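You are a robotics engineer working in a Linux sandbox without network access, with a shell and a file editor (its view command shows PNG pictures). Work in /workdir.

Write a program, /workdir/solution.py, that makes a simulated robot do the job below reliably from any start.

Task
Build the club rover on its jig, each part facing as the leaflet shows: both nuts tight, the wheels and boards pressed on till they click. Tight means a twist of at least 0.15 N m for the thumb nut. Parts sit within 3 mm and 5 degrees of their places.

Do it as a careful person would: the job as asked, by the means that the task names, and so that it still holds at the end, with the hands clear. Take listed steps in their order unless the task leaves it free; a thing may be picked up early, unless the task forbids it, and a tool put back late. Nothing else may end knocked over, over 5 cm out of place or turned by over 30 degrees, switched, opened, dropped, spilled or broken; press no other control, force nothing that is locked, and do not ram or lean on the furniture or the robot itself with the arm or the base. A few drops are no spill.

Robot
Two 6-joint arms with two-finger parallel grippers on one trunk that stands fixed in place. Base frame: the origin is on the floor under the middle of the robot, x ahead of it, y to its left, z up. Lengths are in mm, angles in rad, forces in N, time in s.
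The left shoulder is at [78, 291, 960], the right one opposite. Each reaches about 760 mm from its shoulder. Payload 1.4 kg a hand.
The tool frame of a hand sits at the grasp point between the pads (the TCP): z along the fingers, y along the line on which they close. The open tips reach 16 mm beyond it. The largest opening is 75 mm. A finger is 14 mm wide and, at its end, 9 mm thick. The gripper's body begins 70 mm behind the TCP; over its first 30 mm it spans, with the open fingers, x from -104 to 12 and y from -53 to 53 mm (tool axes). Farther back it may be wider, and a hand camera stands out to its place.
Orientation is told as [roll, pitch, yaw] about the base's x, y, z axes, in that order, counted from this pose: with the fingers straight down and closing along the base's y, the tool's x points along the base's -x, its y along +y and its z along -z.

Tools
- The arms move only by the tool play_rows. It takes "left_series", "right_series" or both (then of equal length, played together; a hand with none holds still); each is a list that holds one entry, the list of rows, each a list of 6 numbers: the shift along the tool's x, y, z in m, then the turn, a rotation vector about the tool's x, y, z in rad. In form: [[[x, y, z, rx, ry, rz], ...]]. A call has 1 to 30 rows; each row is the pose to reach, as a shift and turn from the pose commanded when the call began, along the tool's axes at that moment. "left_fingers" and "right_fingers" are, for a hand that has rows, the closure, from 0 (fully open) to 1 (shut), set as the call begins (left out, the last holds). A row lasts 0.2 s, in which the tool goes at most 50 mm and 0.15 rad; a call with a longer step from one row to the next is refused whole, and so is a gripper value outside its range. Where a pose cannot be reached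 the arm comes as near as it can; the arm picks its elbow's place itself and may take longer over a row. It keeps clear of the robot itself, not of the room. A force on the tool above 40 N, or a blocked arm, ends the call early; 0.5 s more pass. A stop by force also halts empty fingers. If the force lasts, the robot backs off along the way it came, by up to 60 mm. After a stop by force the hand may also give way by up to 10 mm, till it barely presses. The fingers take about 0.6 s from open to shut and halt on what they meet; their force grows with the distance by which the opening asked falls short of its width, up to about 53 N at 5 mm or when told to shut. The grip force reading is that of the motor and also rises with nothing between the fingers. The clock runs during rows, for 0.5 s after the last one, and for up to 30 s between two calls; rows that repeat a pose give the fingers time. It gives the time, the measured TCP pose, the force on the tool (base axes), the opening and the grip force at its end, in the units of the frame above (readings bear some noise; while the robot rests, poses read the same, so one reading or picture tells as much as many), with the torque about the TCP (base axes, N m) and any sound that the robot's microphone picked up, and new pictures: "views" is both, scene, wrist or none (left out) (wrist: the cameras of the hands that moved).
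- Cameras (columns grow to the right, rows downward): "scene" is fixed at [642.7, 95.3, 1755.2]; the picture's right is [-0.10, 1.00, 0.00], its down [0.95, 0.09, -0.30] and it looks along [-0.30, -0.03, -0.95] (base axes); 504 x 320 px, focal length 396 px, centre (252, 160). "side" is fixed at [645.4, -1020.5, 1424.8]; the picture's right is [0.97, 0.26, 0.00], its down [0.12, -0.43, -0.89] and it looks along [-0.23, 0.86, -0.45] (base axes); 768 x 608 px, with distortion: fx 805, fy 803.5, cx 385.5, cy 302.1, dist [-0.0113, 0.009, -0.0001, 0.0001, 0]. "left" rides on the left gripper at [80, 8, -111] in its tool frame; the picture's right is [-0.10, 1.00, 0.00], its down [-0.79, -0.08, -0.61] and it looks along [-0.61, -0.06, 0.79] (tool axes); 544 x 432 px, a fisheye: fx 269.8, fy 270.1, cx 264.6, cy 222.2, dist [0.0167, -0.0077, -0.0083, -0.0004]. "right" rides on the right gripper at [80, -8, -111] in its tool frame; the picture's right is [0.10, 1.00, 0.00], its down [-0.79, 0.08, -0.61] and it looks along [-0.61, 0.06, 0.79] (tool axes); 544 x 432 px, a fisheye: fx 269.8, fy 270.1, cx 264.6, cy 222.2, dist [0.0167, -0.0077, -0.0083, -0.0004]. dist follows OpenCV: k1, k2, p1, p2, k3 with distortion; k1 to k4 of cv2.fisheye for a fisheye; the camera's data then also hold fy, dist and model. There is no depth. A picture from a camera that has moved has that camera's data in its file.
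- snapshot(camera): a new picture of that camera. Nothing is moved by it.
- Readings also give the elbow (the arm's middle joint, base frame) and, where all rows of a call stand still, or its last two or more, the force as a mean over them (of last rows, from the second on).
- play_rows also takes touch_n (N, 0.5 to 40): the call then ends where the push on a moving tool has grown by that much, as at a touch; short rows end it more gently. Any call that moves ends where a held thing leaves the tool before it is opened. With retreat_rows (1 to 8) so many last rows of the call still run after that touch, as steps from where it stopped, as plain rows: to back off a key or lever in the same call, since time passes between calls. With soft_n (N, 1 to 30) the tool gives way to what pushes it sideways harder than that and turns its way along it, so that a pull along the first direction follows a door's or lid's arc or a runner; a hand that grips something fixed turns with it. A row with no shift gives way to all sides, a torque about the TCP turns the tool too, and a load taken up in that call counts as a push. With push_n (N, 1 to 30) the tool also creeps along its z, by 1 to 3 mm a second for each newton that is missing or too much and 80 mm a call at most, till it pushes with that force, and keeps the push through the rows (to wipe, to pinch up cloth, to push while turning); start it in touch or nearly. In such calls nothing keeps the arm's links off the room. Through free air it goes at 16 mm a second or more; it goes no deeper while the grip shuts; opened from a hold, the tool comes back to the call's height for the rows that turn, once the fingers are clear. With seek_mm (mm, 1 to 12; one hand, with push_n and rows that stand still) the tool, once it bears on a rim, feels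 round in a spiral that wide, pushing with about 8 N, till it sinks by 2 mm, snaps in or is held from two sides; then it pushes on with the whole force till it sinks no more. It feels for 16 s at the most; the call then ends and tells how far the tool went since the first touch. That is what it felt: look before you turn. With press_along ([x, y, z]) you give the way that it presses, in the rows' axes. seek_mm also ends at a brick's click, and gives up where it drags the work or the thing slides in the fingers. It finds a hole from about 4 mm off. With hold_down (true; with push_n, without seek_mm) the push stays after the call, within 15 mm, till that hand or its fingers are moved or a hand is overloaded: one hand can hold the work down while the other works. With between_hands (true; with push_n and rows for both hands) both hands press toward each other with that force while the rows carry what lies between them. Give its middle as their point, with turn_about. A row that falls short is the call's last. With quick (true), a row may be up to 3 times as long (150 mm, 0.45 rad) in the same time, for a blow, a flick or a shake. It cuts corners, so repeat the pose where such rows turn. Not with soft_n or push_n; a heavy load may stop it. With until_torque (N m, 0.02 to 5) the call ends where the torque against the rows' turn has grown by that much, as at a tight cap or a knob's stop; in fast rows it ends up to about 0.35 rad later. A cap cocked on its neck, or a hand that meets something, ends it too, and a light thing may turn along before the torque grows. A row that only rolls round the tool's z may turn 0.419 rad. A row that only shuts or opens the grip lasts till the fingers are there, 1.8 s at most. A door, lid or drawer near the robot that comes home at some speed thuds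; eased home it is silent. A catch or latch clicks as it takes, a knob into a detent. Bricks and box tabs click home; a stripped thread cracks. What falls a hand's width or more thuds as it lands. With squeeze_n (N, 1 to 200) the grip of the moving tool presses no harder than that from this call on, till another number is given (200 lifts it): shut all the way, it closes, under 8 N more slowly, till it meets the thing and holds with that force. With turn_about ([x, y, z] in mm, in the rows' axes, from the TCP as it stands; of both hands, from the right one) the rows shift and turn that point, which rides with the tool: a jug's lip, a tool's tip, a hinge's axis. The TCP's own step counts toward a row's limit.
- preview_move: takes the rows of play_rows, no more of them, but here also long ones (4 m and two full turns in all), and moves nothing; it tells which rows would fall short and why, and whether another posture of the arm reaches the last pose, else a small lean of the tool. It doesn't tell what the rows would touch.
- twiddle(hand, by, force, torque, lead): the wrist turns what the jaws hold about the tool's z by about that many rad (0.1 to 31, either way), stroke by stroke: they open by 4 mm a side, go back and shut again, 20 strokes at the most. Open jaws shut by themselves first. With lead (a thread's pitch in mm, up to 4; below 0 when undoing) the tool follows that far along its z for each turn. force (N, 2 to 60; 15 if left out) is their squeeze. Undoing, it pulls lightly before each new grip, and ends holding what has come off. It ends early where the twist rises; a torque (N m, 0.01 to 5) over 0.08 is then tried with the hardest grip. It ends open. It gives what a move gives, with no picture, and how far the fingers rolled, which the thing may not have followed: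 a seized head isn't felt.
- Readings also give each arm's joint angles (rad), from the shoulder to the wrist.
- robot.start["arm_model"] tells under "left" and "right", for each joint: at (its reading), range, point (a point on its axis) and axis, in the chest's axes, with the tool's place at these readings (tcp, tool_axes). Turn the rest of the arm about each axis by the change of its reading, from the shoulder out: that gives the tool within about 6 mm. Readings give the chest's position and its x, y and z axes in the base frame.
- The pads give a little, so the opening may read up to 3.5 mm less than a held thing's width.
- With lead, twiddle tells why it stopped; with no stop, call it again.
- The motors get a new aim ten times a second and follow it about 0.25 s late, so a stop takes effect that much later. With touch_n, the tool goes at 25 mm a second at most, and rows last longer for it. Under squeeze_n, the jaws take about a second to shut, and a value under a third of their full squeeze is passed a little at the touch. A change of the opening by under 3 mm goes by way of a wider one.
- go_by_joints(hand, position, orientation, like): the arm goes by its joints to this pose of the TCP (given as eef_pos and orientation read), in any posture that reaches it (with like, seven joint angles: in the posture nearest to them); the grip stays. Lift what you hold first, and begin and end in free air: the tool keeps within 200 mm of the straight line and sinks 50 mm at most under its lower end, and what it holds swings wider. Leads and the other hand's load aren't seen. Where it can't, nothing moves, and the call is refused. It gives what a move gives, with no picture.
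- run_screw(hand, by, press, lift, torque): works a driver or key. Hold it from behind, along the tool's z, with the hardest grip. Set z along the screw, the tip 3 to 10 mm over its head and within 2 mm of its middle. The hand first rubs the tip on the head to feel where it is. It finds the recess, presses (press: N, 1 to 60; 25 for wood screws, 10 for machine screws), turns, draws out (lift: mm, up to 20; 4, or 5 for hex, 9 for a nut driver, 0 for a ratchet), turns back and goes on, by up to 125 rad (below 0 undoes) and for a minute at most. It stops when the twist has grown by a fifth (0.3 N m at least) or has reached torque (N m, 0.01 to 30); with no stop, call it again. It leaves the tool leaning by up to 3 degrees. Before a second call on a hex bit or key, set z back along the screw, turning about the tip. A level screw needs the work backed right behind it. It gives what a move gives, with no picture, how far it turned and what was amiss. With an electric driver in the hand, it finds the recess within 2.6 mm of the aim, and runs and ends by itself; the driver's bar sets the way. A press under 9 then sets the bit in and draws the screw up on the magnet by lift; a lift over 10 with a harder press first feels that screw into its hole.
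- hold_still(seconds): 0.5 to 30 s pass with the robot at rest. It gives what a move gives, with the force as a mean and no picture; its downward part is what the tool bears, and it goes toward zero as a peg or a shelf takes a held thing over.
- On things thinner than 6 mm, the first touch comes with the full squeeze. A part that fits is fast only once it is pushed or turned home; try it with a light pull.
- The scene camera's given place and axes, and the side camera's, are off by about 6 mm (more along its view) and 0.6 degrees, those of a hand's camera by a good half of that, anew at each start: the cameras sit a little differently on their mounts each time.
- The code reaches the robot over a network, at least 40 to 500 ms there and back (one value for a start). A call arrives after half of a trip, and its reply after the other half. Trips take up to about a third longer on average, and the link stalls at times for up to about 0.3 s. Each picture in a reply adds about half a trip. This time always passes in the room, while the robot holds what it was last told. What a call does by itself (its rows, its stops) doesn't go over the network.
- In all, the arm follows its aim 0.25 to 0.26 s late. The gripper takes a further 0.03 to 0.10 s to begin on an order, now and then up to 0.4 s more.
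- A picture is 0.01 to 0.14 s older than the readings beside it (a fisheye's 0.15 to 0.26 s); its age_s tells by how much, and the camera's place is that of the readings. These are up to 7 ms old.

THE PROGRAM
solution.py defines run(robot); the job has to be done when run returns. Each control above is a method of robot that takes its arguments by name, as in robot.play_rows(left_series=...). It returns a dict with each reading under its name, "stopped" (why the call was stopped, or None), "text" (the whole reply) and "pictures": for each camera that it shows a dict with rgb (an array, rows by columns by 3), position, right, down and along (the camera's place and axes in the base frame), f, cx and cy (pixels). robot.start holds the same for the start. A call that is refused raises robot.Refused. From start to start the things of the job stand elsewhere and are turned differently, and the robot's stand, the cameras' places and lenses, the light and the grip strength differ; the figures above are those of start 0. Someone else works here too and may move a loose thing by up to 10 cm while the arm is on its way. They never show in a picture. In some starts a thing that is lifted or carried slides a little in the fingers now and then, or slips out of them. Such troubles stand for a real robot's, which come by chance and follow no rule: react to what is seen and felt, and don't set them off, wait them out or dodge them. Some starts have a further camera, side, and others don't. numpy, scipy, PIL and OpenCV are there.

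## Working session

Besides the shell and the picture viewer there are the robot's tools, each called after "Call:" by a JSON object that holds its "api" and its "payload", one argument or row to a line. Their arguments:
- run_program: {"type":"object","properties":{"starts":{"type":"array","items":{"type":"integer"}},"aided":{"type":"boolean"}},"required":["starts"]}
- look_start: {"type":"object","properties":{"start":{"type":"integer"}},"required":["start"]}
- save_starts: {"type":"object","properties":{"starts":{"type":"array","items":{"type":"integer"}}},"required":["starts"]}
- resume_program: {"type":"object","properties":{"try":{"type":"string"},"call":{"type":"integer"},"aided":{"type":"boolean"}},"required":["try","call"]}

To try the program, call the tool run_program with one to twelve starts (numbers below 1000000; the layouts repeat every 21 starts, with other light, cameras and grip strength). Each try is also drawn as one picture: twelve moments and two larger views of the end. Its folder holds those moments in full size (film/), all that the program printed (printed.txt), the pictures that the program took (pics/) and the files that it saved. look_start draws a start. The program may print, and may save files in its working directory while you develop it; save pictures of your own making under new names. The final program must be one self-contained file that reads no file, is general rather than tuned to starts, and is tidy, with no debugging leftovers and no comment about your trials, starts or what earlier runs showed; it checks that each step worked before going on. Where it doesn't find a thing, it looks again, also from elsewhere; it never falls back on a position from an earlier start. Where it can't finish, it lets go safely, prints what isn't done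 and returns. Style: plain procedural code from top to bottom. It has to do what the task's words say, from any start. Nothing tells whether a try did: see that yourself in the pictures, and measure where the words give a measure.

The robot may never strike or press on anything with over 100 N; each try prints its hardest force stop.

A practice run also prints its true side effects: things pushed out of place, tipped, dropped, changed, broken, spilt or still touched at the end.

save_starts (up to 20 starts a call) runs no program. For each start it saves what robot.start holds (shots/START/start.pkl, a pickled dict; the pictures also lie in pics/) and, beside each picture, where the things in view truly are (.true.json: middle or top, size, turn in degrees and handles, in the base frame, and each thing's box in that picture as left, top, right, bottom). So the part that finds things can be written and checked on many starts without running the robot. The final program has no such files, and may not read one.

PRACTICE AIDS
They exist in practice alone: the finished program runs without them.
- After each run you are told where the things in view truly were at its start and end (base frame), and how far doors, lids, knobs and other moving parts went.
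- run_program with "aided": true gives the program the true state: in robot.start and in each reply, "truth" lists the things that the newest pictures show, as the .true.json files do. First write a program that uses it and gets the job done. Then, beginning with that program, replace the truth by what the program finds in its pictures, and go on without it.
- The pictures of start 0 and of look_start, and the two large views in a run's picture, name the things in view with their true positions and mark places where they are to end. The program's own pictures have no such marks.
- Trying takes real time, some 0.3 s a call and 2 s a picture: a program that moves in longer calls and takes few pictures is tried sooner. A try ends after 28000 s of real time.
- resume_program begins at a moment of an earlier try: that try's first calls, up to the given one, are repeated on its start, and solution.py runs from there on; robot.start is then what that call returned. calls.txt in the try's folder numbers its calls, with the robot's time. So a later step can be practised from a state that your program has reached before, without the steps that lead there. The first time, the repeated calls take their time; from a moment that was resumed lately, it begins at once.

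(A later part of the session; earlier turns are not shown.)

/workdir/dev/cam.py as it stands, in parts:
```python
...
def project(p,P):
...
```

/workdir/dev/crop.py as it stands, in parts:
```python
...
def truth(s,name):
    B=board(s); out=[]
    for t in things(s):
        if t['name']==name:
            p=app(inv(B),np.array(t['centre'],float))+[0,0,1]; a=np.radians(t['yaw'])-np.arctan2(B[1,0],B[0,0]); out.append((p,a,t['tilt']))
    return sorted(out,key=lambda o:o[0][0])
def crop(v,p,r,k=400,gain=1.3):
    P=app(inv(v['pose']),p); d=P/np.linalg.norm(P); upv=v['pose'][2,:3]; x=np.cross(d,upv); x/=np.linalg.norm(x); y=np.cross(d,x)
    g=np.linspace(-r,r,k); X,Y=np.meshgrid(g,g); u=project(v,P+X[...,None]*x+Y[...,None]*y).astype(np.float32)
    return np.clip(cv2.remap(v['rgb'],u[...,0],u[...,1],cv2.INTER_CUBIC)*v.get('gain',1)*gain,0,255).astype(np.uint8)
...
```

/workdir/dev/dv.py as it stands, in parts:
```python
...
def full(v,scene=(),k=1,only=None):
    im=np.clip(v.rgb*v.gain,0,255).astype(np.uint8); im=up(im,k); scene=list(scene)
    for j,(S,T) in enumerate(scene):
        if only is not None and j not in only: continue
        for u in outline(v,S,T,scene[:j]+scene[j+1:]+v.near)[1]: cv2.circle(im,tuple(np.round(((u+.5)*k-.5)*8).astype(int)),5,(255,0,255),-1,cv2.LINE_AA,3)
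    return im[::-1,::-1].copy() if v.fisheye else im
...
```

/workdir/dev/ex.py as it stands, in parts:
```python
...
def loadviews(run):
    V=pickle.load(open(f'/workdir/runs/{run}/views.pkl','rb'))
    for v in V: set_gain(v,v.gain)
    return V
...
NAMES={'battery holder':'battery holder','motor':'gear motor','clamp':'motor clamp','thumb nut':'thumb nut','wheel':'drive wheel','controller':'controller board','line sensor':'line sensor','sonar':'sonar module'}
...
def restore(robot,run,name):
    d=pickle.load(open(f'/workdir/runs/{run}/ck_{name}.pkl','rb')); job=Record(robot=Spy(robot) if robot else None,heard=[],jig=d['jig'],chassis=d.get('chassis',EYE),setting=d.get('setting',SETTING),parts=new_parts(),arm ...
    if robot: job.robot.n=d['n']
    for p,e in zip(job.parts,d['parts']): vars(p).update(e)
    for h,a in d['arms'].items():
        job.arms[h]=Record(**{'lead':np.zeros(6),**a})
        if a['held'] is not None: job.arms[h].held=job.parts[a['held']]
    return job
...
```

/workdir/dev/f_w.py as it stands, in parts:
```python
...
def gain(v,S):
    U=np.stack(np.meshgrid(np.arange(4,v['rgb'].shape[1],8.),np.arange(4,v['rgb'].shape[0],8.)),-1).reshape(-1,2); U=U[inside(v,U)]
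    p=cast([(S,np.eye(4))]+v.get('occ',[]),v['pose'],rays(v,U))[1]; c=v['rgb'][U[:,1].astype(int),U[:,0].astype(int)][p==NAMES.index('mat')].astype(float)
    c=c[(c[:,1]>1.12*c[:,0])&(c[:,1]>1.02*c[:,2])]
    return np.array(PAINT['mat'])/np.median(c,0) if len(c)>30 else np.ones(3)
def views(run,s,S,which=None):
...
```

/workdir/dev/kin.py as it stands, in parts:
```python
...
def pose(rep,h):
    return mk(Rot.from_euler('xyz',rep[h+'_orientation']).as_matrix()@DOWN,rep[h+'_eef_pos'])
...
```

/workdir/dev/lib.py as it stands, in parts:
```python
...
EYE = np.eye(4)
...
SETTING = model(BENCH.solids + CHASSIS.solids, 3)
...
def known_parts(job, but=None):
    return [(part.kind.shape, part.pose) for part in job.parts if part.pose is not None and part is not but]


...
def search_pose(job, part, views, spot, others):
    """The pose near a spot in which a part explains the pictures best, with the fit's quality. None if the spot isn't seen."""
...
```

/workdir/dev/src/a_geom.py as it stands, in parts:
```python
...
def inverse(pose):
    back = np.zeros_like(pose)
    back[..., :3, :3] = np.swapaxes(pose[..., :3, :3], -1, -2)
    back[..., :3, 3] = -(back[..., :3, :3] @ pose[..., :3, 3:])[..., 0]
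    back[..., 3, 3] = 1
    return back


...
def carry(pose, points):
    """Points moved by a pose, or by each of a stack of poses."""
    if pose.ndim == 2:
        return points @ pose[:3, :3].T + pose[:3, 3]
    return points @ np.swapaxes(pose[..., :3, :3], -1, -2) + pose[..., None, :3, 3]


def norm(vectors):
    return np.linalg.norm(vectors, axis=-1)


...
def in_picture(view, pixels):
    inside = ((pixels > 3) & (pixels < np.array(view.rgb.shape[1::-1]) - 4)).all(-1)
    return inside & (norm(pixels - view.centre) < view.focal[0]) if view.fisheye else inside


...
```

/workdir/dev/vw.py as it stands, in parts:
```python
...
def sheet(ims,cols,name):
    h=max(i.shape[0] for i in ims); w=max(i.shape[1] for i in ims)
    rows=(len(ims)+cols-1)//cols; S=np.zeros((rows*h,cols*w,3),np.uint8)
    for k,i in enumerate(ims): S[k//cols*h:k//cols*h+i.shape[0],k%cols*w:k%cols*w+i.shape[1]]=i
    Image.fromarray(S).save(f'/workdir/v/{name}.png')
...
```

Call:
{"api": "run_program", "payload": {
  "starts": [11,4,10,15,16,17,18,19,20],
  "aided": true
}}

```text
start 11: the program ran to its end; ended at 565 s after 201 calls; force stops 0; side effects: none; picture: runs/034_start11/film.png
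truly, at the start (base frame, mm): battery holder middle [544.0, 262.0, 760.0], turned 85.0 degrees; gear motor middle [451.0, 136.0, 761.0], turned 85.0 degrees; gear motor middle [450.0, -177.0, 761.0], turned 95.0 degrees; motor clamp middle [446.0, 240.0, 762.0], turned -90.0 degrees; thumb nut middle [395.0, 314.0, 757.0], turned 9.0 degrees; thumb nut middle [390.0, 72.0, 757.0], turned 83.0 degrees; drive wheel middle [590.0, 140.0, 778.0], turned 180.0 degrees; drive wheel middle [590.0, -180.0, 778.0], turned 0.0 degrees; controller board middle [537.0, -370.0, 762.0], turned 54.0 degrees; line sensor middle [345.0, -249.0, 752.0], turned -97.0 degrees; sonar module middle [421.0, -313.0, 758.0], turned 86.0 degrees; knurled nut middle [619.0, -445.0, 757.0], turned 180.0 degrees; yellow banana plug middle [620.0, 464.0, 746.0], turned 91.0 degrees; yellow banana plug middle [620.0, 424.0, 746.0], turned -95.0 degrees; black banana plug middle [620.0, 488.0, 746.0], turned 112.0 degrees; red banana plug middle [620.0, 400.0, 746.0], turned 117.0 degrees
truly, at the end (base frame, mm): battery holder middle [544.0, 262.0, 760.0], turned 85.0 degrees; gear motor middle [451.0, 136.0, 761.0], turned 85.0 degrees; gear motor middle [451.0, -177.0, 761.0], turned 95.0 degrees; motor clamp middle [446.0, 240.0, 762.0], turned -90.0 degrees; thumb nut middle [395.0, 314.0, 757.0], turned 9.0 degrees; thumb nut middle [390.0, 72.0, 757.0], turned 83.0 degrees; drive wheel middle [590.0, 140.0, 778.0], turned 180.0 degrees; drive wheel middle [590.0, -180.0, 778.0], turned 0.0 degrees; controller board middle [537.0, -370.0, 762.0], turned 54.0 degrees; line sensor middle [345.0, -249.0, 752.0], turned -97.0 degrees; sonar module middle [421.0, -313.0, 758.0], turned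 86.0 degrees; green work board middle [516.0, -20.0, 757.0], turned -90.0 degrees; rover chassis middle [525.0, -20.0, 787.0], turned -90.0 degrees; rover leaflet middle [800.0, -29.0, 873.0], turned -88.0 degrees; knurled nut middle [619.0, -445.0, 757.0], turned 180.0 degrees
battery holder [-283.   18.  760.]; left motor [-150.  -76.  760.]; right motor [150. -76. 761.]; clamp [-261.  -80.  761.]; left thumb nut [-335. -131.  757.]; right thumb nut [ -92. -136.  757.]; left wheel [-161.   64.  777.]; right wheel [161.  64. 777.]; controller [350.  11. 764.]; line sensor [ 229. -181.  765.]; sonar [ 293. -100.  762.]; left 30 55 0 room 35 [ 5.1 -0.4 -2.9 -2.9 -3. ] seen 0.14 model low -4.4 -0.5 up [-0.83  0.01 -0.56] h 14.5
left 30 65 0 room 46 [ 4.2  1.1 -0.8 -1.1] seen 0.27 model low -1.4 27.5 up [-0.91  0.   -0.42] h 40.6
left 30 80 0 room 59 [4.7 2.9 3. ] seen 0.3 model low 3.7 69.9 up [-0.99  0.   -0.17] h 79.5
left 30 65 30 room 29 [  5.3   3.1  -2.6  -7.7 -10.3 -12.1 -12.8] seen 0.16 model low -12.3 4.8 up [-0.79  0.45 -0.42] h 27.9
left 30 65 -30 room 29 [ 2.9  1.2 -5.  -6.7 -7.  -7.5] seen 0.48 model low -5.6 10.1 up [-0.77 -0.48 -0.42] h 33.7
left 30 65 60 room 15 [ 3.2 -1.2 -1.4 -1.4] seen 0.39 model low -2.9 -0.2 up [-0.46  0.79 -0.4 ] h 28.4
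left 0 60 90 room 56 [  4.8   0.9  -3.5  -8.4 -10.6 -10.8 -11.5] seen 0.44 model low -13.3 -1.3 up [ 0.01  0.87 -0.49] h 14.5
left 0 75 90 room 150 [ 5.3  0.3 -2.1 -8.5 -9.5 -9.4] seen 0.5 model low -10.0 18.5 up [ 0.    0.97 -0.26] h 32.4
left 0 60 -90 room 24 [  2.3   0.1  -2.7  -8.1 -11.6 -11.7 -11.8] seen 0.4 model low -13.5 -0.8 up [ 0.01 -0.88 -0.48] h 14.9
left 70 60 90 room 150 [ 3.3 -0.1 -0.4 -0.4] seen 0.49 model low 12.6 -0.2 up [ 0.    0.88 -0.48] h 46.1
right 0 55 125 room 31 [  5.3   2.3  -2.8  -5.6 -11.4 -15.1 -17.9 -23.1 -26.4 -26.9 -27. ] seen 0.46 model low -27.0 5.6 up [ 0.47  0.68 -0.56] h 34.1
right 0 45 180 room 46 [ 2.8 -0.5 -3.8 -7.8 -8.  -8.2] seen 0.64 model low -9.5 5.9 up [ 0.71  0.01 -0.71] h 33.7
right 0 60 180 room 150 [ 4.4  2.4 -2.6 -6.2 -8.8 -9.2] seen 0.6 model low -10.0 19.4 up [ 0.86  0.   -0.5 ] h 58.0

start 4: the program ran to its end; ended at 428 s after 210 calls; force stops 0; side effects: none; picture: runs/034_start4/film.png
truly, at the start (base frame, mm): battery holder middle [513.0, 68.0, 760.0], turned -48.0 degrees; gear motor middle [486.0, 132.0, 761.0], turned 36.0 degrees; gear motor middle [264.0, -90.0, 761.0], turned 53.0 degrees; motor clamp middle [556.0, 208.0, 762.0], turned -135.0 degrees; thumb nut middle [448.0, 239.0, 747.0], turned 104.0 degrees; thumb nut middle [576.0, -70.0, 757.0], turned 77.0 degrees; drive wheel middle [587.0, 36.0, 778.0], turned 135.0 degrees; drive wheel middle [360.0, -191.0, 778.0], turned -45.0 degrees; controller board middle [538.0, -112.0, 762.0], turned 59.0 degrees; line sensor middle [194.0, -252.0, 762.0], turned -17.0 degrees; sonar module middle [287.0, 17.0, 758.0], turned -113.0 degrees; knurled nut middle [194.0, -399.0, 757.0], turned 135.0 degrees; class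 computer middle [213.0, -552.0, 777.0], turned -45.0 degrees; repair board middle [280.0, -570.0, 745.0], turned -45.0 degrees; rover chassis middle [428.0, -32.0, 787.0], turned -135.0 degrees; air duct middle [406.0, -618.0, 757.0], turned -45.0 degrees
truly, at the end (base frame, mm): battery holder middle [513.0, 68.0, 760.0], turned -48.0 degrees; gear motor middle [486.0, 132.0, 761.0], turned 36.0 degrees; gear motor middle [264.0, -90.0, 761.0], turned 53.0 degrees; motor clamp middle [556.0, 208.0, 762.0], turned -135.0 degrees; thumb nut middle [448.0, 239.0, 747.0], turned 104.0 degrees; thumb nut middle [576.0, -70.0, 757.0], turned 77.0 degrees; drive wheel middle [587.0, 36.0, 778.0], turned 135.0 degrees; drive wheel middle [360.0, -191.0, 778.0], turned -45.0 degrees; controller board middle [538.0, -112.0, 762.0], turned 59.0 degrees; line sensor middle [194.0, -252.0, 762.0], turned -17.0 degrees; sonar module middle [287.0, 17.0, 758.0], turned -113.0 degrees; red banana plug middle [764.0, 170.0, 746.0], turned 49.0 degrees; red banana plug middle [792.0, 198.0, 746.0], turned 72.0 degrees; yellow banana plug middle [809.0, 215.0, 746.0], turned -140.0 degrees; red patch lead middle [884.0, 78.0, 742.0]; yellow banana plug middle [837.0, 243.0, 746.0], turned 46.0 degrees
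 find line sensor [316.   8. 760.] [0.02 1.53 1.02]
 find line sensor [-380.   96.  750.] [ 0.12 -0.37  0.  ]
 closely line sensor [316.   8. 760.] [0.04 1.56 1.48]
 closely line sensor [-380.   96.  750.] [0.15 0.05 0.8 ]
 closely line sensor [322. -10. 764.] [0.05 0.95 1.28]
 closely line sensor [322. -10. 764.] [0.56 1.78 3.67]
 closely clamp [-261.  -80.  761.] [0.55 3.62 1.65]
 closely left thumb nut [-206. -178.  747.] [0.65 2.2  1.36]
 closely right thumb nut [-78. 132. 756.] [0.72 2.2  1.55]
 closely line sensor [322. -10. 764.] [0.03 0.89 1.17]
 find line sensor [320.  -4. 760.] [0.06 1.04 1.65]
 find line sensor [-364.  100.  750.] [0.15 1.26 1.  ]
 closely line sensor [320.  -4. 760.] [0.03 0.87 1.03]
 closely line sensor [-364.  100.  750.] [0.15 0.05 0.81]
 find line sensor [316.   4. 760.] [0.05 1.41 1.09]
 find line sensor [-372.   96.  750.] [0.17 0.07 1.13]
 find line sensor [-248.  -80.  760.] [0.36 0.   0.1 ]
 closely line sensor [316.   4. 760.] [0.04 1.34 1.68]
 closely line sensor [-372.   96.  750.] [0.13 0.11 1.46]
 closely line sensor [-248.  -80.  760.] [0.31 0.06 1.9 ]
 find line sensor [316.   0. 760.] [0.05 1.03 1.36]
 find line sensor [-372.   96.  750.] [ 0.16 -0.02  0.  ]
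 closely line sensor [316.   0. 760.] [0.05 1.37 1.27]
 closely line sensor [-372.   96.  750.] [ 0.11 -0.13  0.  ]
TROUBLE the line sensor is nowhere to be seen
battery  1.4; left mot 0.6; right mo 0.5; clamp 1.1; left thu 1.1; right th 1.1; left whe 0.8; right wh 1.4; controll 1.1; line sen None; sonar 0.7; CKPT 0 210 t 427.9

start 10: the program ran to its end; ended at 145 s after 51 calls; force stops 0; side effects: none; picture: runs/034_start10/film.png
truly, at the start (base frame, mm): battery holder middle [569.0, 304.0, 760.0], turned 42.0 degrees; gear motor middle [451.0, 136.0, 761.0], turned 83.0 degrees; gear motor middle [450.0, -177.0, 761.0], turned 96.0 degrees; motor clamp middle [446.0, 240.0, 762.0], turned -90.0 degrees; thumb nut middle [388.0, 189.0, 757.0], turned -32.0 degrees; thumb nut middle [549.0, 93.0, 757.0], turned -81.0 degrees; drive wheel middle [590.0, 140.0, 778.0], turned 180.0 degrees; drive wheel middle [590.0, -180.0, 778.0], turned 0.0 degrees; controller board middle [669.0, -209.0, 756.0], turned 155.0 degrees; line sensor middle [374.0, -274.0, 762.0], turned 4.0 degrees; sonar module middle [496.0, -361.0, 758.0], turned -55.0 degrees; rover chassis middle [525.0, -20.0, 787.0], turned -90.0 degrees; green work board middle [516.0, -20.0, 757.0], turned -90.0 degrees; yellow banana plug middle [620.0, 464.0, 746.0], turned 91.0 degrees; black banana plug middle [620.0, 488.0, 746.0], turned 112.0 degrees; yellow banana plug middle [620.0, 424.0, 746.0], turned -95.0 degrees
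truly, at the end (base frame, mm): battery holder middle [569.0, 304.0, 760.0], turned 42.0 degrees; gear motor middle [451.0, 136.0, 761.0], turned 83.0 degrees; gear motor middle [450.0, -177.0, 761.0], turned 96.0 degrees; motor clamp middle [446.0, 240.0, 762.0], turned -90.0 degrees; thumb nut middle [388.0, 189.0, 757.0], turned -32.0 degrees; thumb nut middle [549.0, 93.0, 757.0], turned -81.0 degrees; drive wheel middle [590.0, 140.0, 778.0], turned 180.0 degrees; drive wheel middle [590.0, -180.0, 778.0], turned 0.0 degrees; controller board middle [669.0, -209.0, 756.0], turned 155.0 degrees; line sensor middle [374.0, -274.0, 762.0], turned 4.0 degrees; sonar module middle [496.0, -361.0, 758.0], turned -55.0 degrees; rover chassis middle [525.0, -20.0, 787.0], turned -90.0 degrees; green work board middle [516.0, -20.0, 757.0], turned -90.0 degrees; rover leaflet middle [811.0, -20.0, 873.0], turned -90.0 degrees; red banana plug middle [620.0, 360.0, 746.0], turned 94.0 degrees; knurled nut middle [619.0, -445.0, 757.0], turned 180.0 degrees
 find line sensor [-380.  100.  750.] [ 0.13 -0.04  0.  ]
 find controller [188. 144. 760.] [0.35 0.68 1.97]
 closely controller [188. 144. 760.] [0.45 0.92 2.94]
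 closely controller [190. 144. 756.] [0.48 1.38 3.45]
 closely clamp [-260.  -80.  762.] [  0.51   3.74 189.39]
 closely left thumb nut [-209. -138.  757.] [0.7  2.61 1.22]
 closely right thumb nut [-114.   23.  756.] [0.76 2.62 1.57]
 closely controller [189. 144. 755.] [0.46 1.63 3.05]
battery  1.8; left mot 1.8; right mo 0.6; clamp 1.1; left thu 1.3; right th 1.3; left whe 1.4; right wh 1.6; controll 0.5; line sen 2.5; sonar 0.8; CKPT 0 51 t 144.8

start 15: the program ran to its end; ended at 127 s after 53 calls; force stops 0; side effects: none; picture: runs/034_start15/film.png
truly, at the start (base frame, mm): battery holder middle [320.0, 44.0, 759.0], turned -56.0 degrees; gear motor middle [363.0, 132.0, 761.0], turned 131.0 degrees; gear motor middle [585.0, -89.0, 761.0], turned 138.0 degrees; motor clamp middle [287.0, 202.0, 762.0], turned -45.0 degrees; thumb nut middle [501.0, 324.0, 749.0], turned 6.0 degrees; thumb nut middle [250.0, 319.0, 749.0], turned -90.0 degrees; drive wheel middle [459.0, 233.0, 778.0], turned -135.0 degrees; drive wheel middle [686.0, 7.0, 778.0], turned 45.0 degrees; controller board middle [527.0, -164.0, 756.0], turned 84.0 degrees; line sensor middle [455.0, -54.0, 762.0], turned -67.0 degrees; sonar module middle [601.0, -5.0, 758.0], turned -122.0 degrees; rover chassis middle [527.0, 74.0, 787.0], turned -45.0 degrees; green work board middle [520.0, 68.0, 757.0], turned -45.0 degrees; red banana plug middle [325.0, 410.0, 746.0], turned 139.0 degrees; red banana plug middle [297.0, 438.0, 746.0], turned 162.0 degrees; yellow banana plug middle [280.0, 455.0, 746.0], turned -50.0 degrees
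truly, at the end (base frame, mm): battery holder middle [320.0, 44.0, 759.0], turned -56.0 degrees; gear motor middle [363.0, 132.0, 761.0], turned 131.0 degrees; gear motor middle [585.0, -89.0, 761.0], turned 138.0 degrees; motor clamp middle [287.0, 202.0, 762.0], turned -45.0 degrees; thumb nut middle [501.0, 324.0, 749.0], turned 6.0 degrees; thumb nut middle [250.0, 319.0, 749.0], turned -90.0 degrees; drive wheel middle [459.0, 233.0, 778.0], turned -135.0 degrees; drive wheel middle [686.0, 7.0, 778.0], turned 45.0 degrees; controller board middle [527.0, -164.0, 756.0], turned 84.0 degrees; line sensor middle [455.0, -54.0, 762.0], turned -67.0 degrees; sonar module middle [601.0, -5.0, 758.0], turned -122.0 degrees; red banana plug middle [325.0, 410.0, 746.0], turned 139.0 degrees; red banana plug middle [297.0, 438.0, 746.0], turned 162.0 degrees; yellow banana plug middle [280.0, 455.0, 746.0], turned -50.0 degrees; yellow banana plug middle [252.0, 484.0, 746.0], turned 136.0 degrees; green work board middle [520.0, 68.0, 757.0], turned -45.0 degrees
 find battery holder [ 176. -172.  750.] [0.22 0.69 1.26]
 find right thumb nut [-192.  160.  750.] [0.52 0.85 1.2 ]
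 find right thumb nut [-212.  140.  760.] [0.55 0.87 1.42]
 find right thumb nut [-144.  -80.  760.] [0.42 0.03 1.01]
 closely right thumb nut [-192.  160.  750.] [0.52 1.44 1.37]
 closely battery holder [-125. -168.  760.] [  0.55   2.61 144.71]
 closely clamp [-261.  -80.  761.] [0.47 3.77 2.39]
 closely left thumb nut [-369.  -24.  748.] [0.52 2.56 1.14]
 closely left thumb nut [-369.  -23.  748.] [0.62 2.68 1.32]
 closely controller [ 168. -169.  756.] [0.56 2.58 2.5 ]
battery  0.6; left mot 0.4; right mo 1.3; clamp 0.9; left thu 0.6; right th 1.6; left whe 1.5; right wh 1.6; controll 1.4; line sen 2.4; sonar 1.5; CKPT 0 53 t 126.9

start 16: the program ran to its end; ended at 124 s after 43 calls; force stops 0; side effects: none; picture: runs/034_start16/film.png
truly, at the start (base frame, mm): battery holder middle [667.0, -81.0, 760.0], turned 1.0 degrees; gear motor middle [451.0, 36.0, 761.0], turned 82.0 degrees; gear motor middle [450.0, -277.0, 761.0], turned 97.0 degrees; motor clamp middle [446.0, 140.0, 762.0], turned -90.0 degrees; thumb nut middle [480.0, 252.0, 749.0], turned -9.0 degrees; thumb nut middle [388.0, 200.0, 757.0], turned 164.0 degrees; drive wheel middle [590.0, 40.0, 778.0], turned 180.0 degrees; drive wheel middle [589.0, -280.0, 778.0], turned 0.0 degrees; controller board middle [498.0, -480.0, 756.0], turned 117.0 degrees; line sensor middle [387.0, -468.0, 762.0], turned -163.0 degrees; sonar module middle [385.0, -273.0, 758.0], turned 119.0 degrees; rover chassis middle [525.0, -120.0, 787.0], turned -90.0 degrees; green work board middle [516.0, -120.0, 757.0], turned -90.0 degrees; black banana plug middle [620.0, 388.0, 746.0], turned 112.0 degrees; black banana plug middle [620.0, 428.0, 746.0], turned 91.0 degrees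; yellow banana plug middle [620.0, 364.0, 746.0], turned 91.0 degrees
truly, at the end (base frame, mm): battery holder middle [667.0, -81.0, 760.0], turned 1.0 degrees; gear motor middle [451.0, 36.0, 761.0], turned 82.0 degrees; gear motor middle [450.0, -277.0, 761.0], turned 97.0 degrees; motor clamp middle [446.0, 140.0, 762.0], turned -90.0 degrees; thumb nut middle [480.0, 252.0, 749.0], turned -9.0 degrees; thumb nut middle [388.0, 200.0, 757.0], turned 164.0 degrees; drive wheel middle [590.0, 40.0, 778.0], turned 180.0 degrees; drive wheel middle [589.0, -280.0, 778.0], turned 0.0 degrees; controller board middle [498.0, -480.0, 756.0], turned 117.0 degrees; line sensor middle [387.0, -468.0, 762.0], turned -163.0 degrees; sonar module middle [385.0, -273.0, 758.0], turned 119.0 degrees; knurled nut middle [619.0, -545.0, 757.0], turned 180.0 degrees; class computer middle [741.0, -640.0, 777.0], turned 0.0 degrees; repair board middle [801.0, -605.0, 745.0], turned 0.0 degrees; green work board middle [516.0, -120.0, 757.0], turned -90.0 degrees; rover chassis middle [525.0, -120.0, 787.0], turned -90.0 degrees
 closely right motor [157. -76. 761.] [0.59 2.34 1.31]
 closely clamp [-261.  -80.  762.] [0.55 3.65 2.18]
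 closely controller [360. -28. 756.] [0.56 2.22 2.4 ]
battery  1.1; left mot 2.0; right mo 0.6; clamp 1.2; left thu 1.9; right th 1.7; left whe 1.6; right wh 0.9; controll 1.3; line sen 2.7; sonar 1.6; CKPT 0 43 t 123.4

start 17: the program ran to its end; ended at 232 s after 77 calls; force stops 0; side effects: none; picture: runs/034_start17/film.png
truly, at the start (base frame, mm): battery holder middle [728.0, 178.0, 761.0], turned 95.0 degrees; gear motor middle [486.0, 132.0, 761.0], turned 36.0 degrees; gear motor middle [264.0, -90.0, 761.0], turned 53.0 degrees; motor clamp middle [556.0, 208.0, 762.0], turned -135.0 degrees; thumb nut middle [481.0, 49.0, 757.0], turned 172.0 degrees; thumb nut middle [698.0, 13.0, 747.0], turned -151.0 degrees; drive wheel middle [587.0, 36.0, 778.0], turned 135.0 degrees; drive wheel middle [360.0, -191.0, 778.0], turned -45.0 degrees; controller board middle [485.0, -164.0, 762.0], turned 7.0 degrees; line sensor middle [347.0, -322.0, 762.0], turned -4.0 degrees; sonar module middle [292.0, -12.0, 758.0], turned 6.0 degrees; rover chassis middle [428.0, -32.0, 787.0], turned -135.0 degrees; green work board middle [421.0, -25.0, 757.0], turned -135.0 degrees; knurled nut middle [194.0, -399.0, 757.0], turned 135.0 degrees; rover leaflet middle [630.0, -234.0, 873.0], turned -135.0 degrees
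truly, at the end (base frame, mm): battery holder middle [728.0, 178.0, 761.0], turned 95.0 degrees; gear motor middle [486.0, 132.0, 761.0], turned 36.0 degrees; gear motor middle [264.0, -90.0, 761.0], turned 53.0 degrees; motor clamp middle [556.0, 208.0, 762.0], turned -135.0 degrees; thumb nut middle [481.0, 49.0, 757.0], turned 172.0 degrees; thumb nut middle [698.0, 13.0, 747.0], turned -151.0 degrees; drive wheel middle [587.0, 36.0, 778.0], turned 135.0 degrees; drive wheel middle [360.0, -191.0, 778.0], turned -45.0 degrees; controller board middle [485.0, -164.0, 762.0], turned 7.0 degrees; line sensor middle [347.0, -322.0, 762.0], turned -4.0 degrees; sonar module middle [292.0, -12.0, 758.0], turned 6.0 degrees; knurled nut middle [194.0, -399.0, 757.0], turned 135.0 degrees; rover leaflet middle [630.0, -234.0, 873.0], turned -135.0 degrees; green work board middle [421.0, -25.0, 757.0], turned -135.0 degrees; repair board middle [280.0, -570.0, 745.0], turned -45.0 degrees; rover chassis middle [428.0, -32.0, 787.0], turned -135.0 degrees
 find right wheel [ 220. -160.  784.] [0.12 1.31 1.11]
 find sonar [  76. -100.  760.] [ 0.52  0.8  41.45]
 find sonar [ 108. -124.  760.] [ 0.35  0.52 18.44]
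 closely sonar [  76. -100.  760.] [0.55 1.93 1.53]
 find left thumb nut [-212.  160.  750.] [0.56 0.94 1.06]
 find right thumb nut [-212.  160.  750.] [0.56 0.94 1.06]
 find right thumb nut [156. -68. 760.] [0.4  0.05 1.95]
 find right thumb nut [-156.  -64.  760.] [0.34 0.03 1.11]
 closely right thumb nut [-212.  160.  750.] [0.54 1.15 1.29]
 closely clamp [-261.  -80.  761.] [0.48 3.29 1.79]
 closely left thumb nut [-223.  158.  746.] [0.56 1.05 1.13]
 closely left thumb nut [-221.  158.  747.] [0.42 1.1  1.13]
 closely left thumb nut [-225.  158.  743.] [0.44 1.19 1.02]
 find left thumb nut [-216.  152.  750.] [0.69 0.8  1.28]
 find left thumb nut [-352.   52.  760.] [0.28 0.   0.01]
 closely left thumb nut [-216.  152.  750.] [0.67 1.02 1.37]
 closely left thumb nut [-223.  158.  747.] [0.5  1.39 1.27]
 closely line sensor [263. 148. 763.] [0.52 2.13 4.31]
battery  2.0; left mot 1.1; right mo 0.6; clamp 1.3; left thu 3.7; right th 1.7; left whe 1.7; right wh 1.3; controll 1.3; line sen 1.5; sonar 1.6; CKPT 0 77 t 231.6

start 18: the program ran to its end; ended at 277 s after 117 calls; force stops 0; side effects: none; picture: runs/034_start18/film.png
truly, at the start (base frame, mm): battery holder middle [389.0, 196.0, 760.0], turned -84.0 degrees; gear motor middle [451.0, 136.0, 761.0], turned 86.0 degrees; gear motor middle [450.0, -177.0, 761.0], turned 94.0 degrees; motor clamp middle [446.0, 240.0, 762.0], turned -90.0 degrees; thumb nut middle [340.0, 95.0, 747.0], turned 140.0 degrees; thumb nut middle [448.0, 88.0, 757.0], turned -99.0 degrees; drive wheel middle [590.0, 140.0, 778.0], turned 180.0 degrees; drive wheel middle [590.0, -180.0, 778.0], turned 0.0 degrees; controller board middle [661.0, -340.0, 756.0], turned 3.0 degrees; line sensor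 middle [538.0, -359.0, 762.0], turned -6.0 degrees; sonar module middle [375.0, -345.0, 758.0], turned -26.0 degrees; yellow banana plug middle [620.0, 424.0, 746.0], turned -95.0 degrees; red banana plug middle [620.0, 400.0, 746.0], turned 117.0 degrees; yellow banana plug middle [620.0, 464.0, 746.0], turned 91.0 degrees; black banana plug middle [620.0, 488.0, 746.0], turned 112.0 degrees; red banana plug middle [620.0, 360.0, 746.0], turned 94.0 degrees
truly, at the end (base frame, mm): battery holder middle [389.0, 196.0, 760.0], turned -84.0 degrees; gear motor middle [451.0, 136.0, 761.0], turned 86.0 degrees; gear motor middle [450.0, -177.0, 761.0], turned 94.0 degrees; motor clamp middle [446.0, 240.0, 762.0], turned -90.0 degrees; thumb nut middle [340.0, 95.0, 747.0], turned 140.0 degrees; thumb nut middle [448.0, 88.0, 757.0], turned -99.0 degrees; drive wheel middle [590.0, 140.0, 778.0], turned 180.0 degrees; drive wheel middle [590.0, -180.0, 778.0], turned 0.0 degrees; controller board middle [661.0, -340.0, 756.0], turned 3.0 degrees; line sensor middle [538.0, -359.0, 762.0], turned -6.0 degrees; sonar module middle [375.0, -345.0, 758.0], turned -26.0 degrees; yellow banana plug middle [620.0, 424.0, 746.0], turned -95.0 degrees; red banana plug middle [620.0, 400.0, 746.0], turned 117.0 degrees; yellow banana plug middle [620.0, 464.0, 746.0], turned 91.0 degrees; black banana plug middle [620.0, 488.0, 746.0], turned 112.0 degrees; red banana plug middle [620.0, 360.0, 746.0], turned 94.0 degrees
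 find controller [324. 128. 760.] [0.43 0.81 6.42]
 find controller [  4. 240. 784.] [ 0.   -0.16  0.  ]
 closely controller [324. 128. 760.] [0.48 1.1  3.23]
 closely controller [320. 135. 756.] [0.5  0.96 3.25]
 closely controller [320. 135. 756.] [0.53 1.17 3.06]
 closely clamp [-261.  -80.  761.] [  0.52   3.61 189.26]
 closely left thumb nut [-116. -186.  747.] [0.62 1.94 1.36]
 closely right thumb nut [-109.  -78.  757.] [0.71 2.15 1.24]
 closely controller [320. 135. 756.] [0.56 0.9  6.69]
 closely controller [320. 135. 756.] [0.56 0.93 3.92]
 closely controller [320. 136. 756.] [0.56 0.94 3.86]
 find controller [320. 132. 760.] [0.5  0.88 2.06]
 closely controller [320. 132. 760.] [0.53 0.85 2.74]
 closely controller [320. 135. 756.] [0.54 0.85 3.11]
 closely controller [320. 136. 756.] [0.53 1.01 3.01]
 find controller [320. 128. 760.] [0.48 0.62 3.62]
 find controller [  4. 240. 784.] [ 0.01 -0.08  0.  ]
 find controller [-212. -132.  760.] [0.26 0.02 0.61]
 closely controller [320. 128. 760.] [0.5  1.14 3.19]
 closely controller [320. 135. 756.] [0.5  1.32 5.21]
 closely sonar [ 324. -151.  758.] [0.53 2.5  1.49]
battery  1.6; left mot 2.2; right mo 0.6; clamp 1.3; left thu 1.6; right th 1.2; left whe 1.8; right wh 1.3; controll 0.7; line sen 1.8; sonar 1.2; CKPT 0 117 t 276.7

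start 19: the program ran to its end; ended at 128 s after 52 calls; force stops 0; side effects: none; picture: runs/034_start19/film.png
truly, at the start (base frame, mm): battery holder middle [569.0, 185.0, 760.0], turned -67.0 degrees; gear motor middle [351.0, 336.0, 761.0], turned 80.0 degrees; gear motor middle [351.0, 23.0, 761.0], turned 99.0 degrees; motor clamp middle [346.0, 440.0, 762.0], turned -90.0 degrees; thumb nut middle [430.0, 324.0, 757.0], turned 31.0 degrees; thumb nut middle [384.0, 550.0, 749.0], turned 176.0 degrees; drive wheel middle [490.0, 340.0, 778.0], turned 180.0 degrees; drive wheel middle [490.0, 20.0, 778.0], turned 0.0 degrees; controller board middle [486.0, -80.0, 772.0], turned -90.0 degrees; line sensor middle [311.0, -178.0, 762.0], turned 133.0 degrees; sonar module middle [612.0, -113.0, 748.0], turned 102.0 degrees; rover chassis middle [425.0, 180.0, 787.0], turned -90.0 degrees; green work board middle [416.0, 180.0, 757.0], turned -90.0 degrees; knurled nut middle [519.0, -245.0, 757.0], turned 180.0 degrees; rover leaflet middle [712.0, 201.0, 873.0], turned -90.0 degrees
truly, at the end (base frame, mm): battery holder middle [569.0, 185.0, 760.0], turned -67.0 degrees; gear motor middle [351.0, 336.0, 761.0], turned 80.0 degrees; gear motor middle [351.0, 23.0, 761.0], turned 99.0 degrees; motor clamp middle [346.0, 440.0, 762.0], turned -90.0 degrees; thumb nut middle [430.0, 324.0, 757.0], turned 31.0 degrees; thumb nut middle [384.0, 550.0, 749.0], turned 176.0 degrees; drive wheel middle [490.0, 340.0, 778.0], turned 180.0 degrees; drive wheel middle [490.0, 20.0, 778.0], turned 0.0 degrees; controller board middle [486.0, -80.0, 772.0], turned -90.0 degrees; line sensor middle [311.0, -178.0, 762.0], turned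 133.0 degrees; sonar module middle [612.0, -113.0, 748.0], turned 102.0 degrees; knurled nut middle [519.0, -245.0, 757.0], turned 180.0 degrees; repair board middle [701.0, -305.0, 745.0], turned 0.0 degrees; class computer middle [641.0, -340.0, 777.0], turned 0.0 degrees; air duct middle [823.0, -250.0, 757.0], turned 0.0 degrees; rover leaflet middle [712.0, 201.0, 873.0], turned -90.0 degrees
 find battery holder [256.  60. 776.] [0.18 0.84 1.38]
 closely clamp [-260.  -80.  761.] [  0.53   3.79 201.47]
 closely left thumb nut [-371.  -42.  748.] [0.71 2.67 1.24]
 closely right thumb nut [-145.    4.  756.] [0.76 2.58 1.21]
 closely controller [260.  61. 772.] [0.6  2.25 4.31]
 closely sonar [294. 185. 748.] [ 0.41  1.98 81.87]
battery  1.4; left mot 1.5; right mo 1.2; clamp 1.3; left thu 1.8; right th 1.0; left whe 1.4; right wh 1.4; controll 1.0; line sen 2.7; sonar 1.7; CKPT 0 52 t 127.8

start 20: the program ran to its end; ended at 535 s after 239 calls; force stops 0; side effects: none; picture: runs/034_start20/film.png
truly, at the start (base frame, mm): battery holder middle [272.0, 105.0, 760.0], turned 123.0 degrees; gear motor middle [363.0, 132.0, 761.0], turned 131.0 degrees; gear motor middle [585.0, -89.0, 761.0], turned 139.0 degrees; motor clamp middle [287.0, 202.0, 762.0], turned -45.0 degrees; thumb nut middle [294.0, 332.0, 757.0], turned -28.0 degrees; thumb nut middle [443.0, 145.0, 757.0], turned 173.0 degrees; drive wheel middle [459.0, 233.0, 778.0], turned -135.0 degrees; drive wheel middle [686.0, 7.0, 778.0], turned 45.0 degrees; controller board middle [769.0, -157.0, 766.0], turned -91.0 degrees; line sensor middle [697.0, -224.0, 762.0], turned -117.0 degrees; sonar module middle [437.0, -2.0, 758.0], turned 169.0 degrees; rover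 chassis middle [527.0, 74.0, 787.0], turned -45.0 degrees; green work board middle [520.0, 68.0, 757.0], turned -45.0 degrees; red banana plug middle [325.0, 410.0, 746.0], turned 139.0 degrees; red banana plug middle [297.0, 438.0, 746.0], turned 162.0 degrees; yellow banana plug middle [280.0, 455.0, 746.0], turned -50.0 degrees
truly, at the end (base frame, mm): battery holder middle [272.0, 105.0, 760.0], turned 123.0 degrees; gear motor middle [363.0, 132.0, 761.0], turned 131.0 degrees; gear motor middle [585.0, -89.0, 761.0], turned 139.0 degrees; motor clamp middle [287.0, 202.0, 762.0], turned -45.0 degrees; thumb nut middle [294.0, 332.0, 757.0], turned -28.0 degrees; thumb nut middle [443.0, 145.0, 757.0], turned 173.0 degrees; drive wheel middle [459.0, 233.0, 778.0], turned -135.0 degrees; drive wheel middle [686.0, 7.0, 778.0], turned 45.0 degrees; controller board middle [769.0, -157.0, 766.0], turned -91.0 degrees; line sensor middle [697.0, -224.0, 762.0], turned -117.0 degrees; sonar module middle [437.0, -2.0, 758.0], turned 169.0 degrees; rover leaflet middle [750.0, 259.0, 873.0], turned -44.0 degrees; rover chassis middle [527.0, 74.0, 787.0], turned -45.0 degrees; green work board middle [520.0, 68.0, 757.0], turned -45.0 degrees; knurled nut middle [894.0, -160.0, 757.0], turned -135.0 degrees; class computer middle [1047.0, -141.0, 777.0], turned 45.0 degrees
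66]
 find controller [ -4. 216. 784.] [ 0.09 -0.24  0.  ]
 closely controller [356.   8. 760.] [ 0.46  0.36 10.47]
 closely controller [336.   8. 766.] [0.48 0.54 5.48]
 closely controller [336.   7. 766.] [0.48 0.52 6.34]
 closely controller [316.  28. 760.] [0.23 0.1  2.39]
 closely controller [ -4. 216. 784.] [ 0.04 -0.15  0.  ]
 find controller [352.   8. 760.] [0.45 0.41 3.12]
 find controller [ -4. 216. 784.] [ 0.06 -0.35  0.  ]
 find controller [312.  28. 760.] [ 0.15 -0.04  0.  ]
 closely controller [352.   8. 760.] [0.43 0.39 4.66]
 closely controller [336.   8. 766.] [0.44 0.43 7.  ]
 closely controller [ -4. 216. 784.] [0.05 0.15 0.71]
 closely controller [312.  28. 760.] [0.21 0.11 2.39]
 find controller [340.  28. 760.] [0.44 0.29 2.6 ]
 find controller [376.   0. 750.] [ 0.45  0.29 12.72]
 find controller [156. 204. 784.] [ 0.08 -0.08  0.  ]
 closely controller [340.  28. 760.] [0.47 0.39 3.04]
 closely controller [335.   7. 766.] [0.48 0.54 2.54]
 closely controller [335.   8. 766.] [0.48 0.55 2.47]
 closely controller [376.   0. 750.] [0.2  0.12 2.46]
 closely controller [156. 204. 784.] [0.07 0.68 1.04]
TROUBLE the controller is nowhere to be seen
 closely clamp [-260.  -80.  762.] [  0.51   3.91 200.84]
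 closely left thumb nut [-348.   18.  756.] [0.63 2.94 1.09]
 closely left thumb nut [-348.   18.  756.] [0.61 2.62 1.13]
 closely left thumb nut [-347.   18.  756.] [0.6  2.61 1.5 ]
 closely right thumb nut [-110.   -9.  756.] [0.73 2.6  1.35]
 find controller [332.  20. 760.] [0.44 0.46 2.15]
 find controller [376.  20. 750.] [0.26 0.37 9.89]
 find controller [ -4. 216. 784.] [0.06 0.16 0.94]
 closely controller [332.  20. 760.] [0.5  0.58 6.6 ]
 closely controller [335.   8. 766.] [ 0.48  0.46 10.19]
 closely controller [335.   8. 766.] [ 0.49  0.46 12.02]
 closely controller [376.  20. 750.] [0.25 0.32 8.09]
 closely controller [ -4. 216. 784.] [0.04 0.11 0.46]
 find controller [332.  24. 760.] [0.41 0.42 6.35]
 find controller [376.  16. 750.] [0.16 0.09 1.4 ]
 find controller [ -4. 212. 784.] [ 0.04 -0.01  0.  ]
 closely controller [332.  24. 760.] [0.46 0.5  6.48]
 closely controller [335.   7. 766.] [0.47 0.42 6.57]
 closely controller [376.  16. 750.] [0.17 0.01 0.11]
 closely controller [ -4. 212. 784.] [0.07 0.2  1.06]
TROUBLE the controller is nowhere to be seen
battery  2.2; left mot 0.4; right mo 1.2; clamp 0.8; left thu 0.7; right th 0.9; left whe 1.9; right wh 1.7; controll None; line sen 2.5; sonar 2.5; CKPT 0 239 t 534.8
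```

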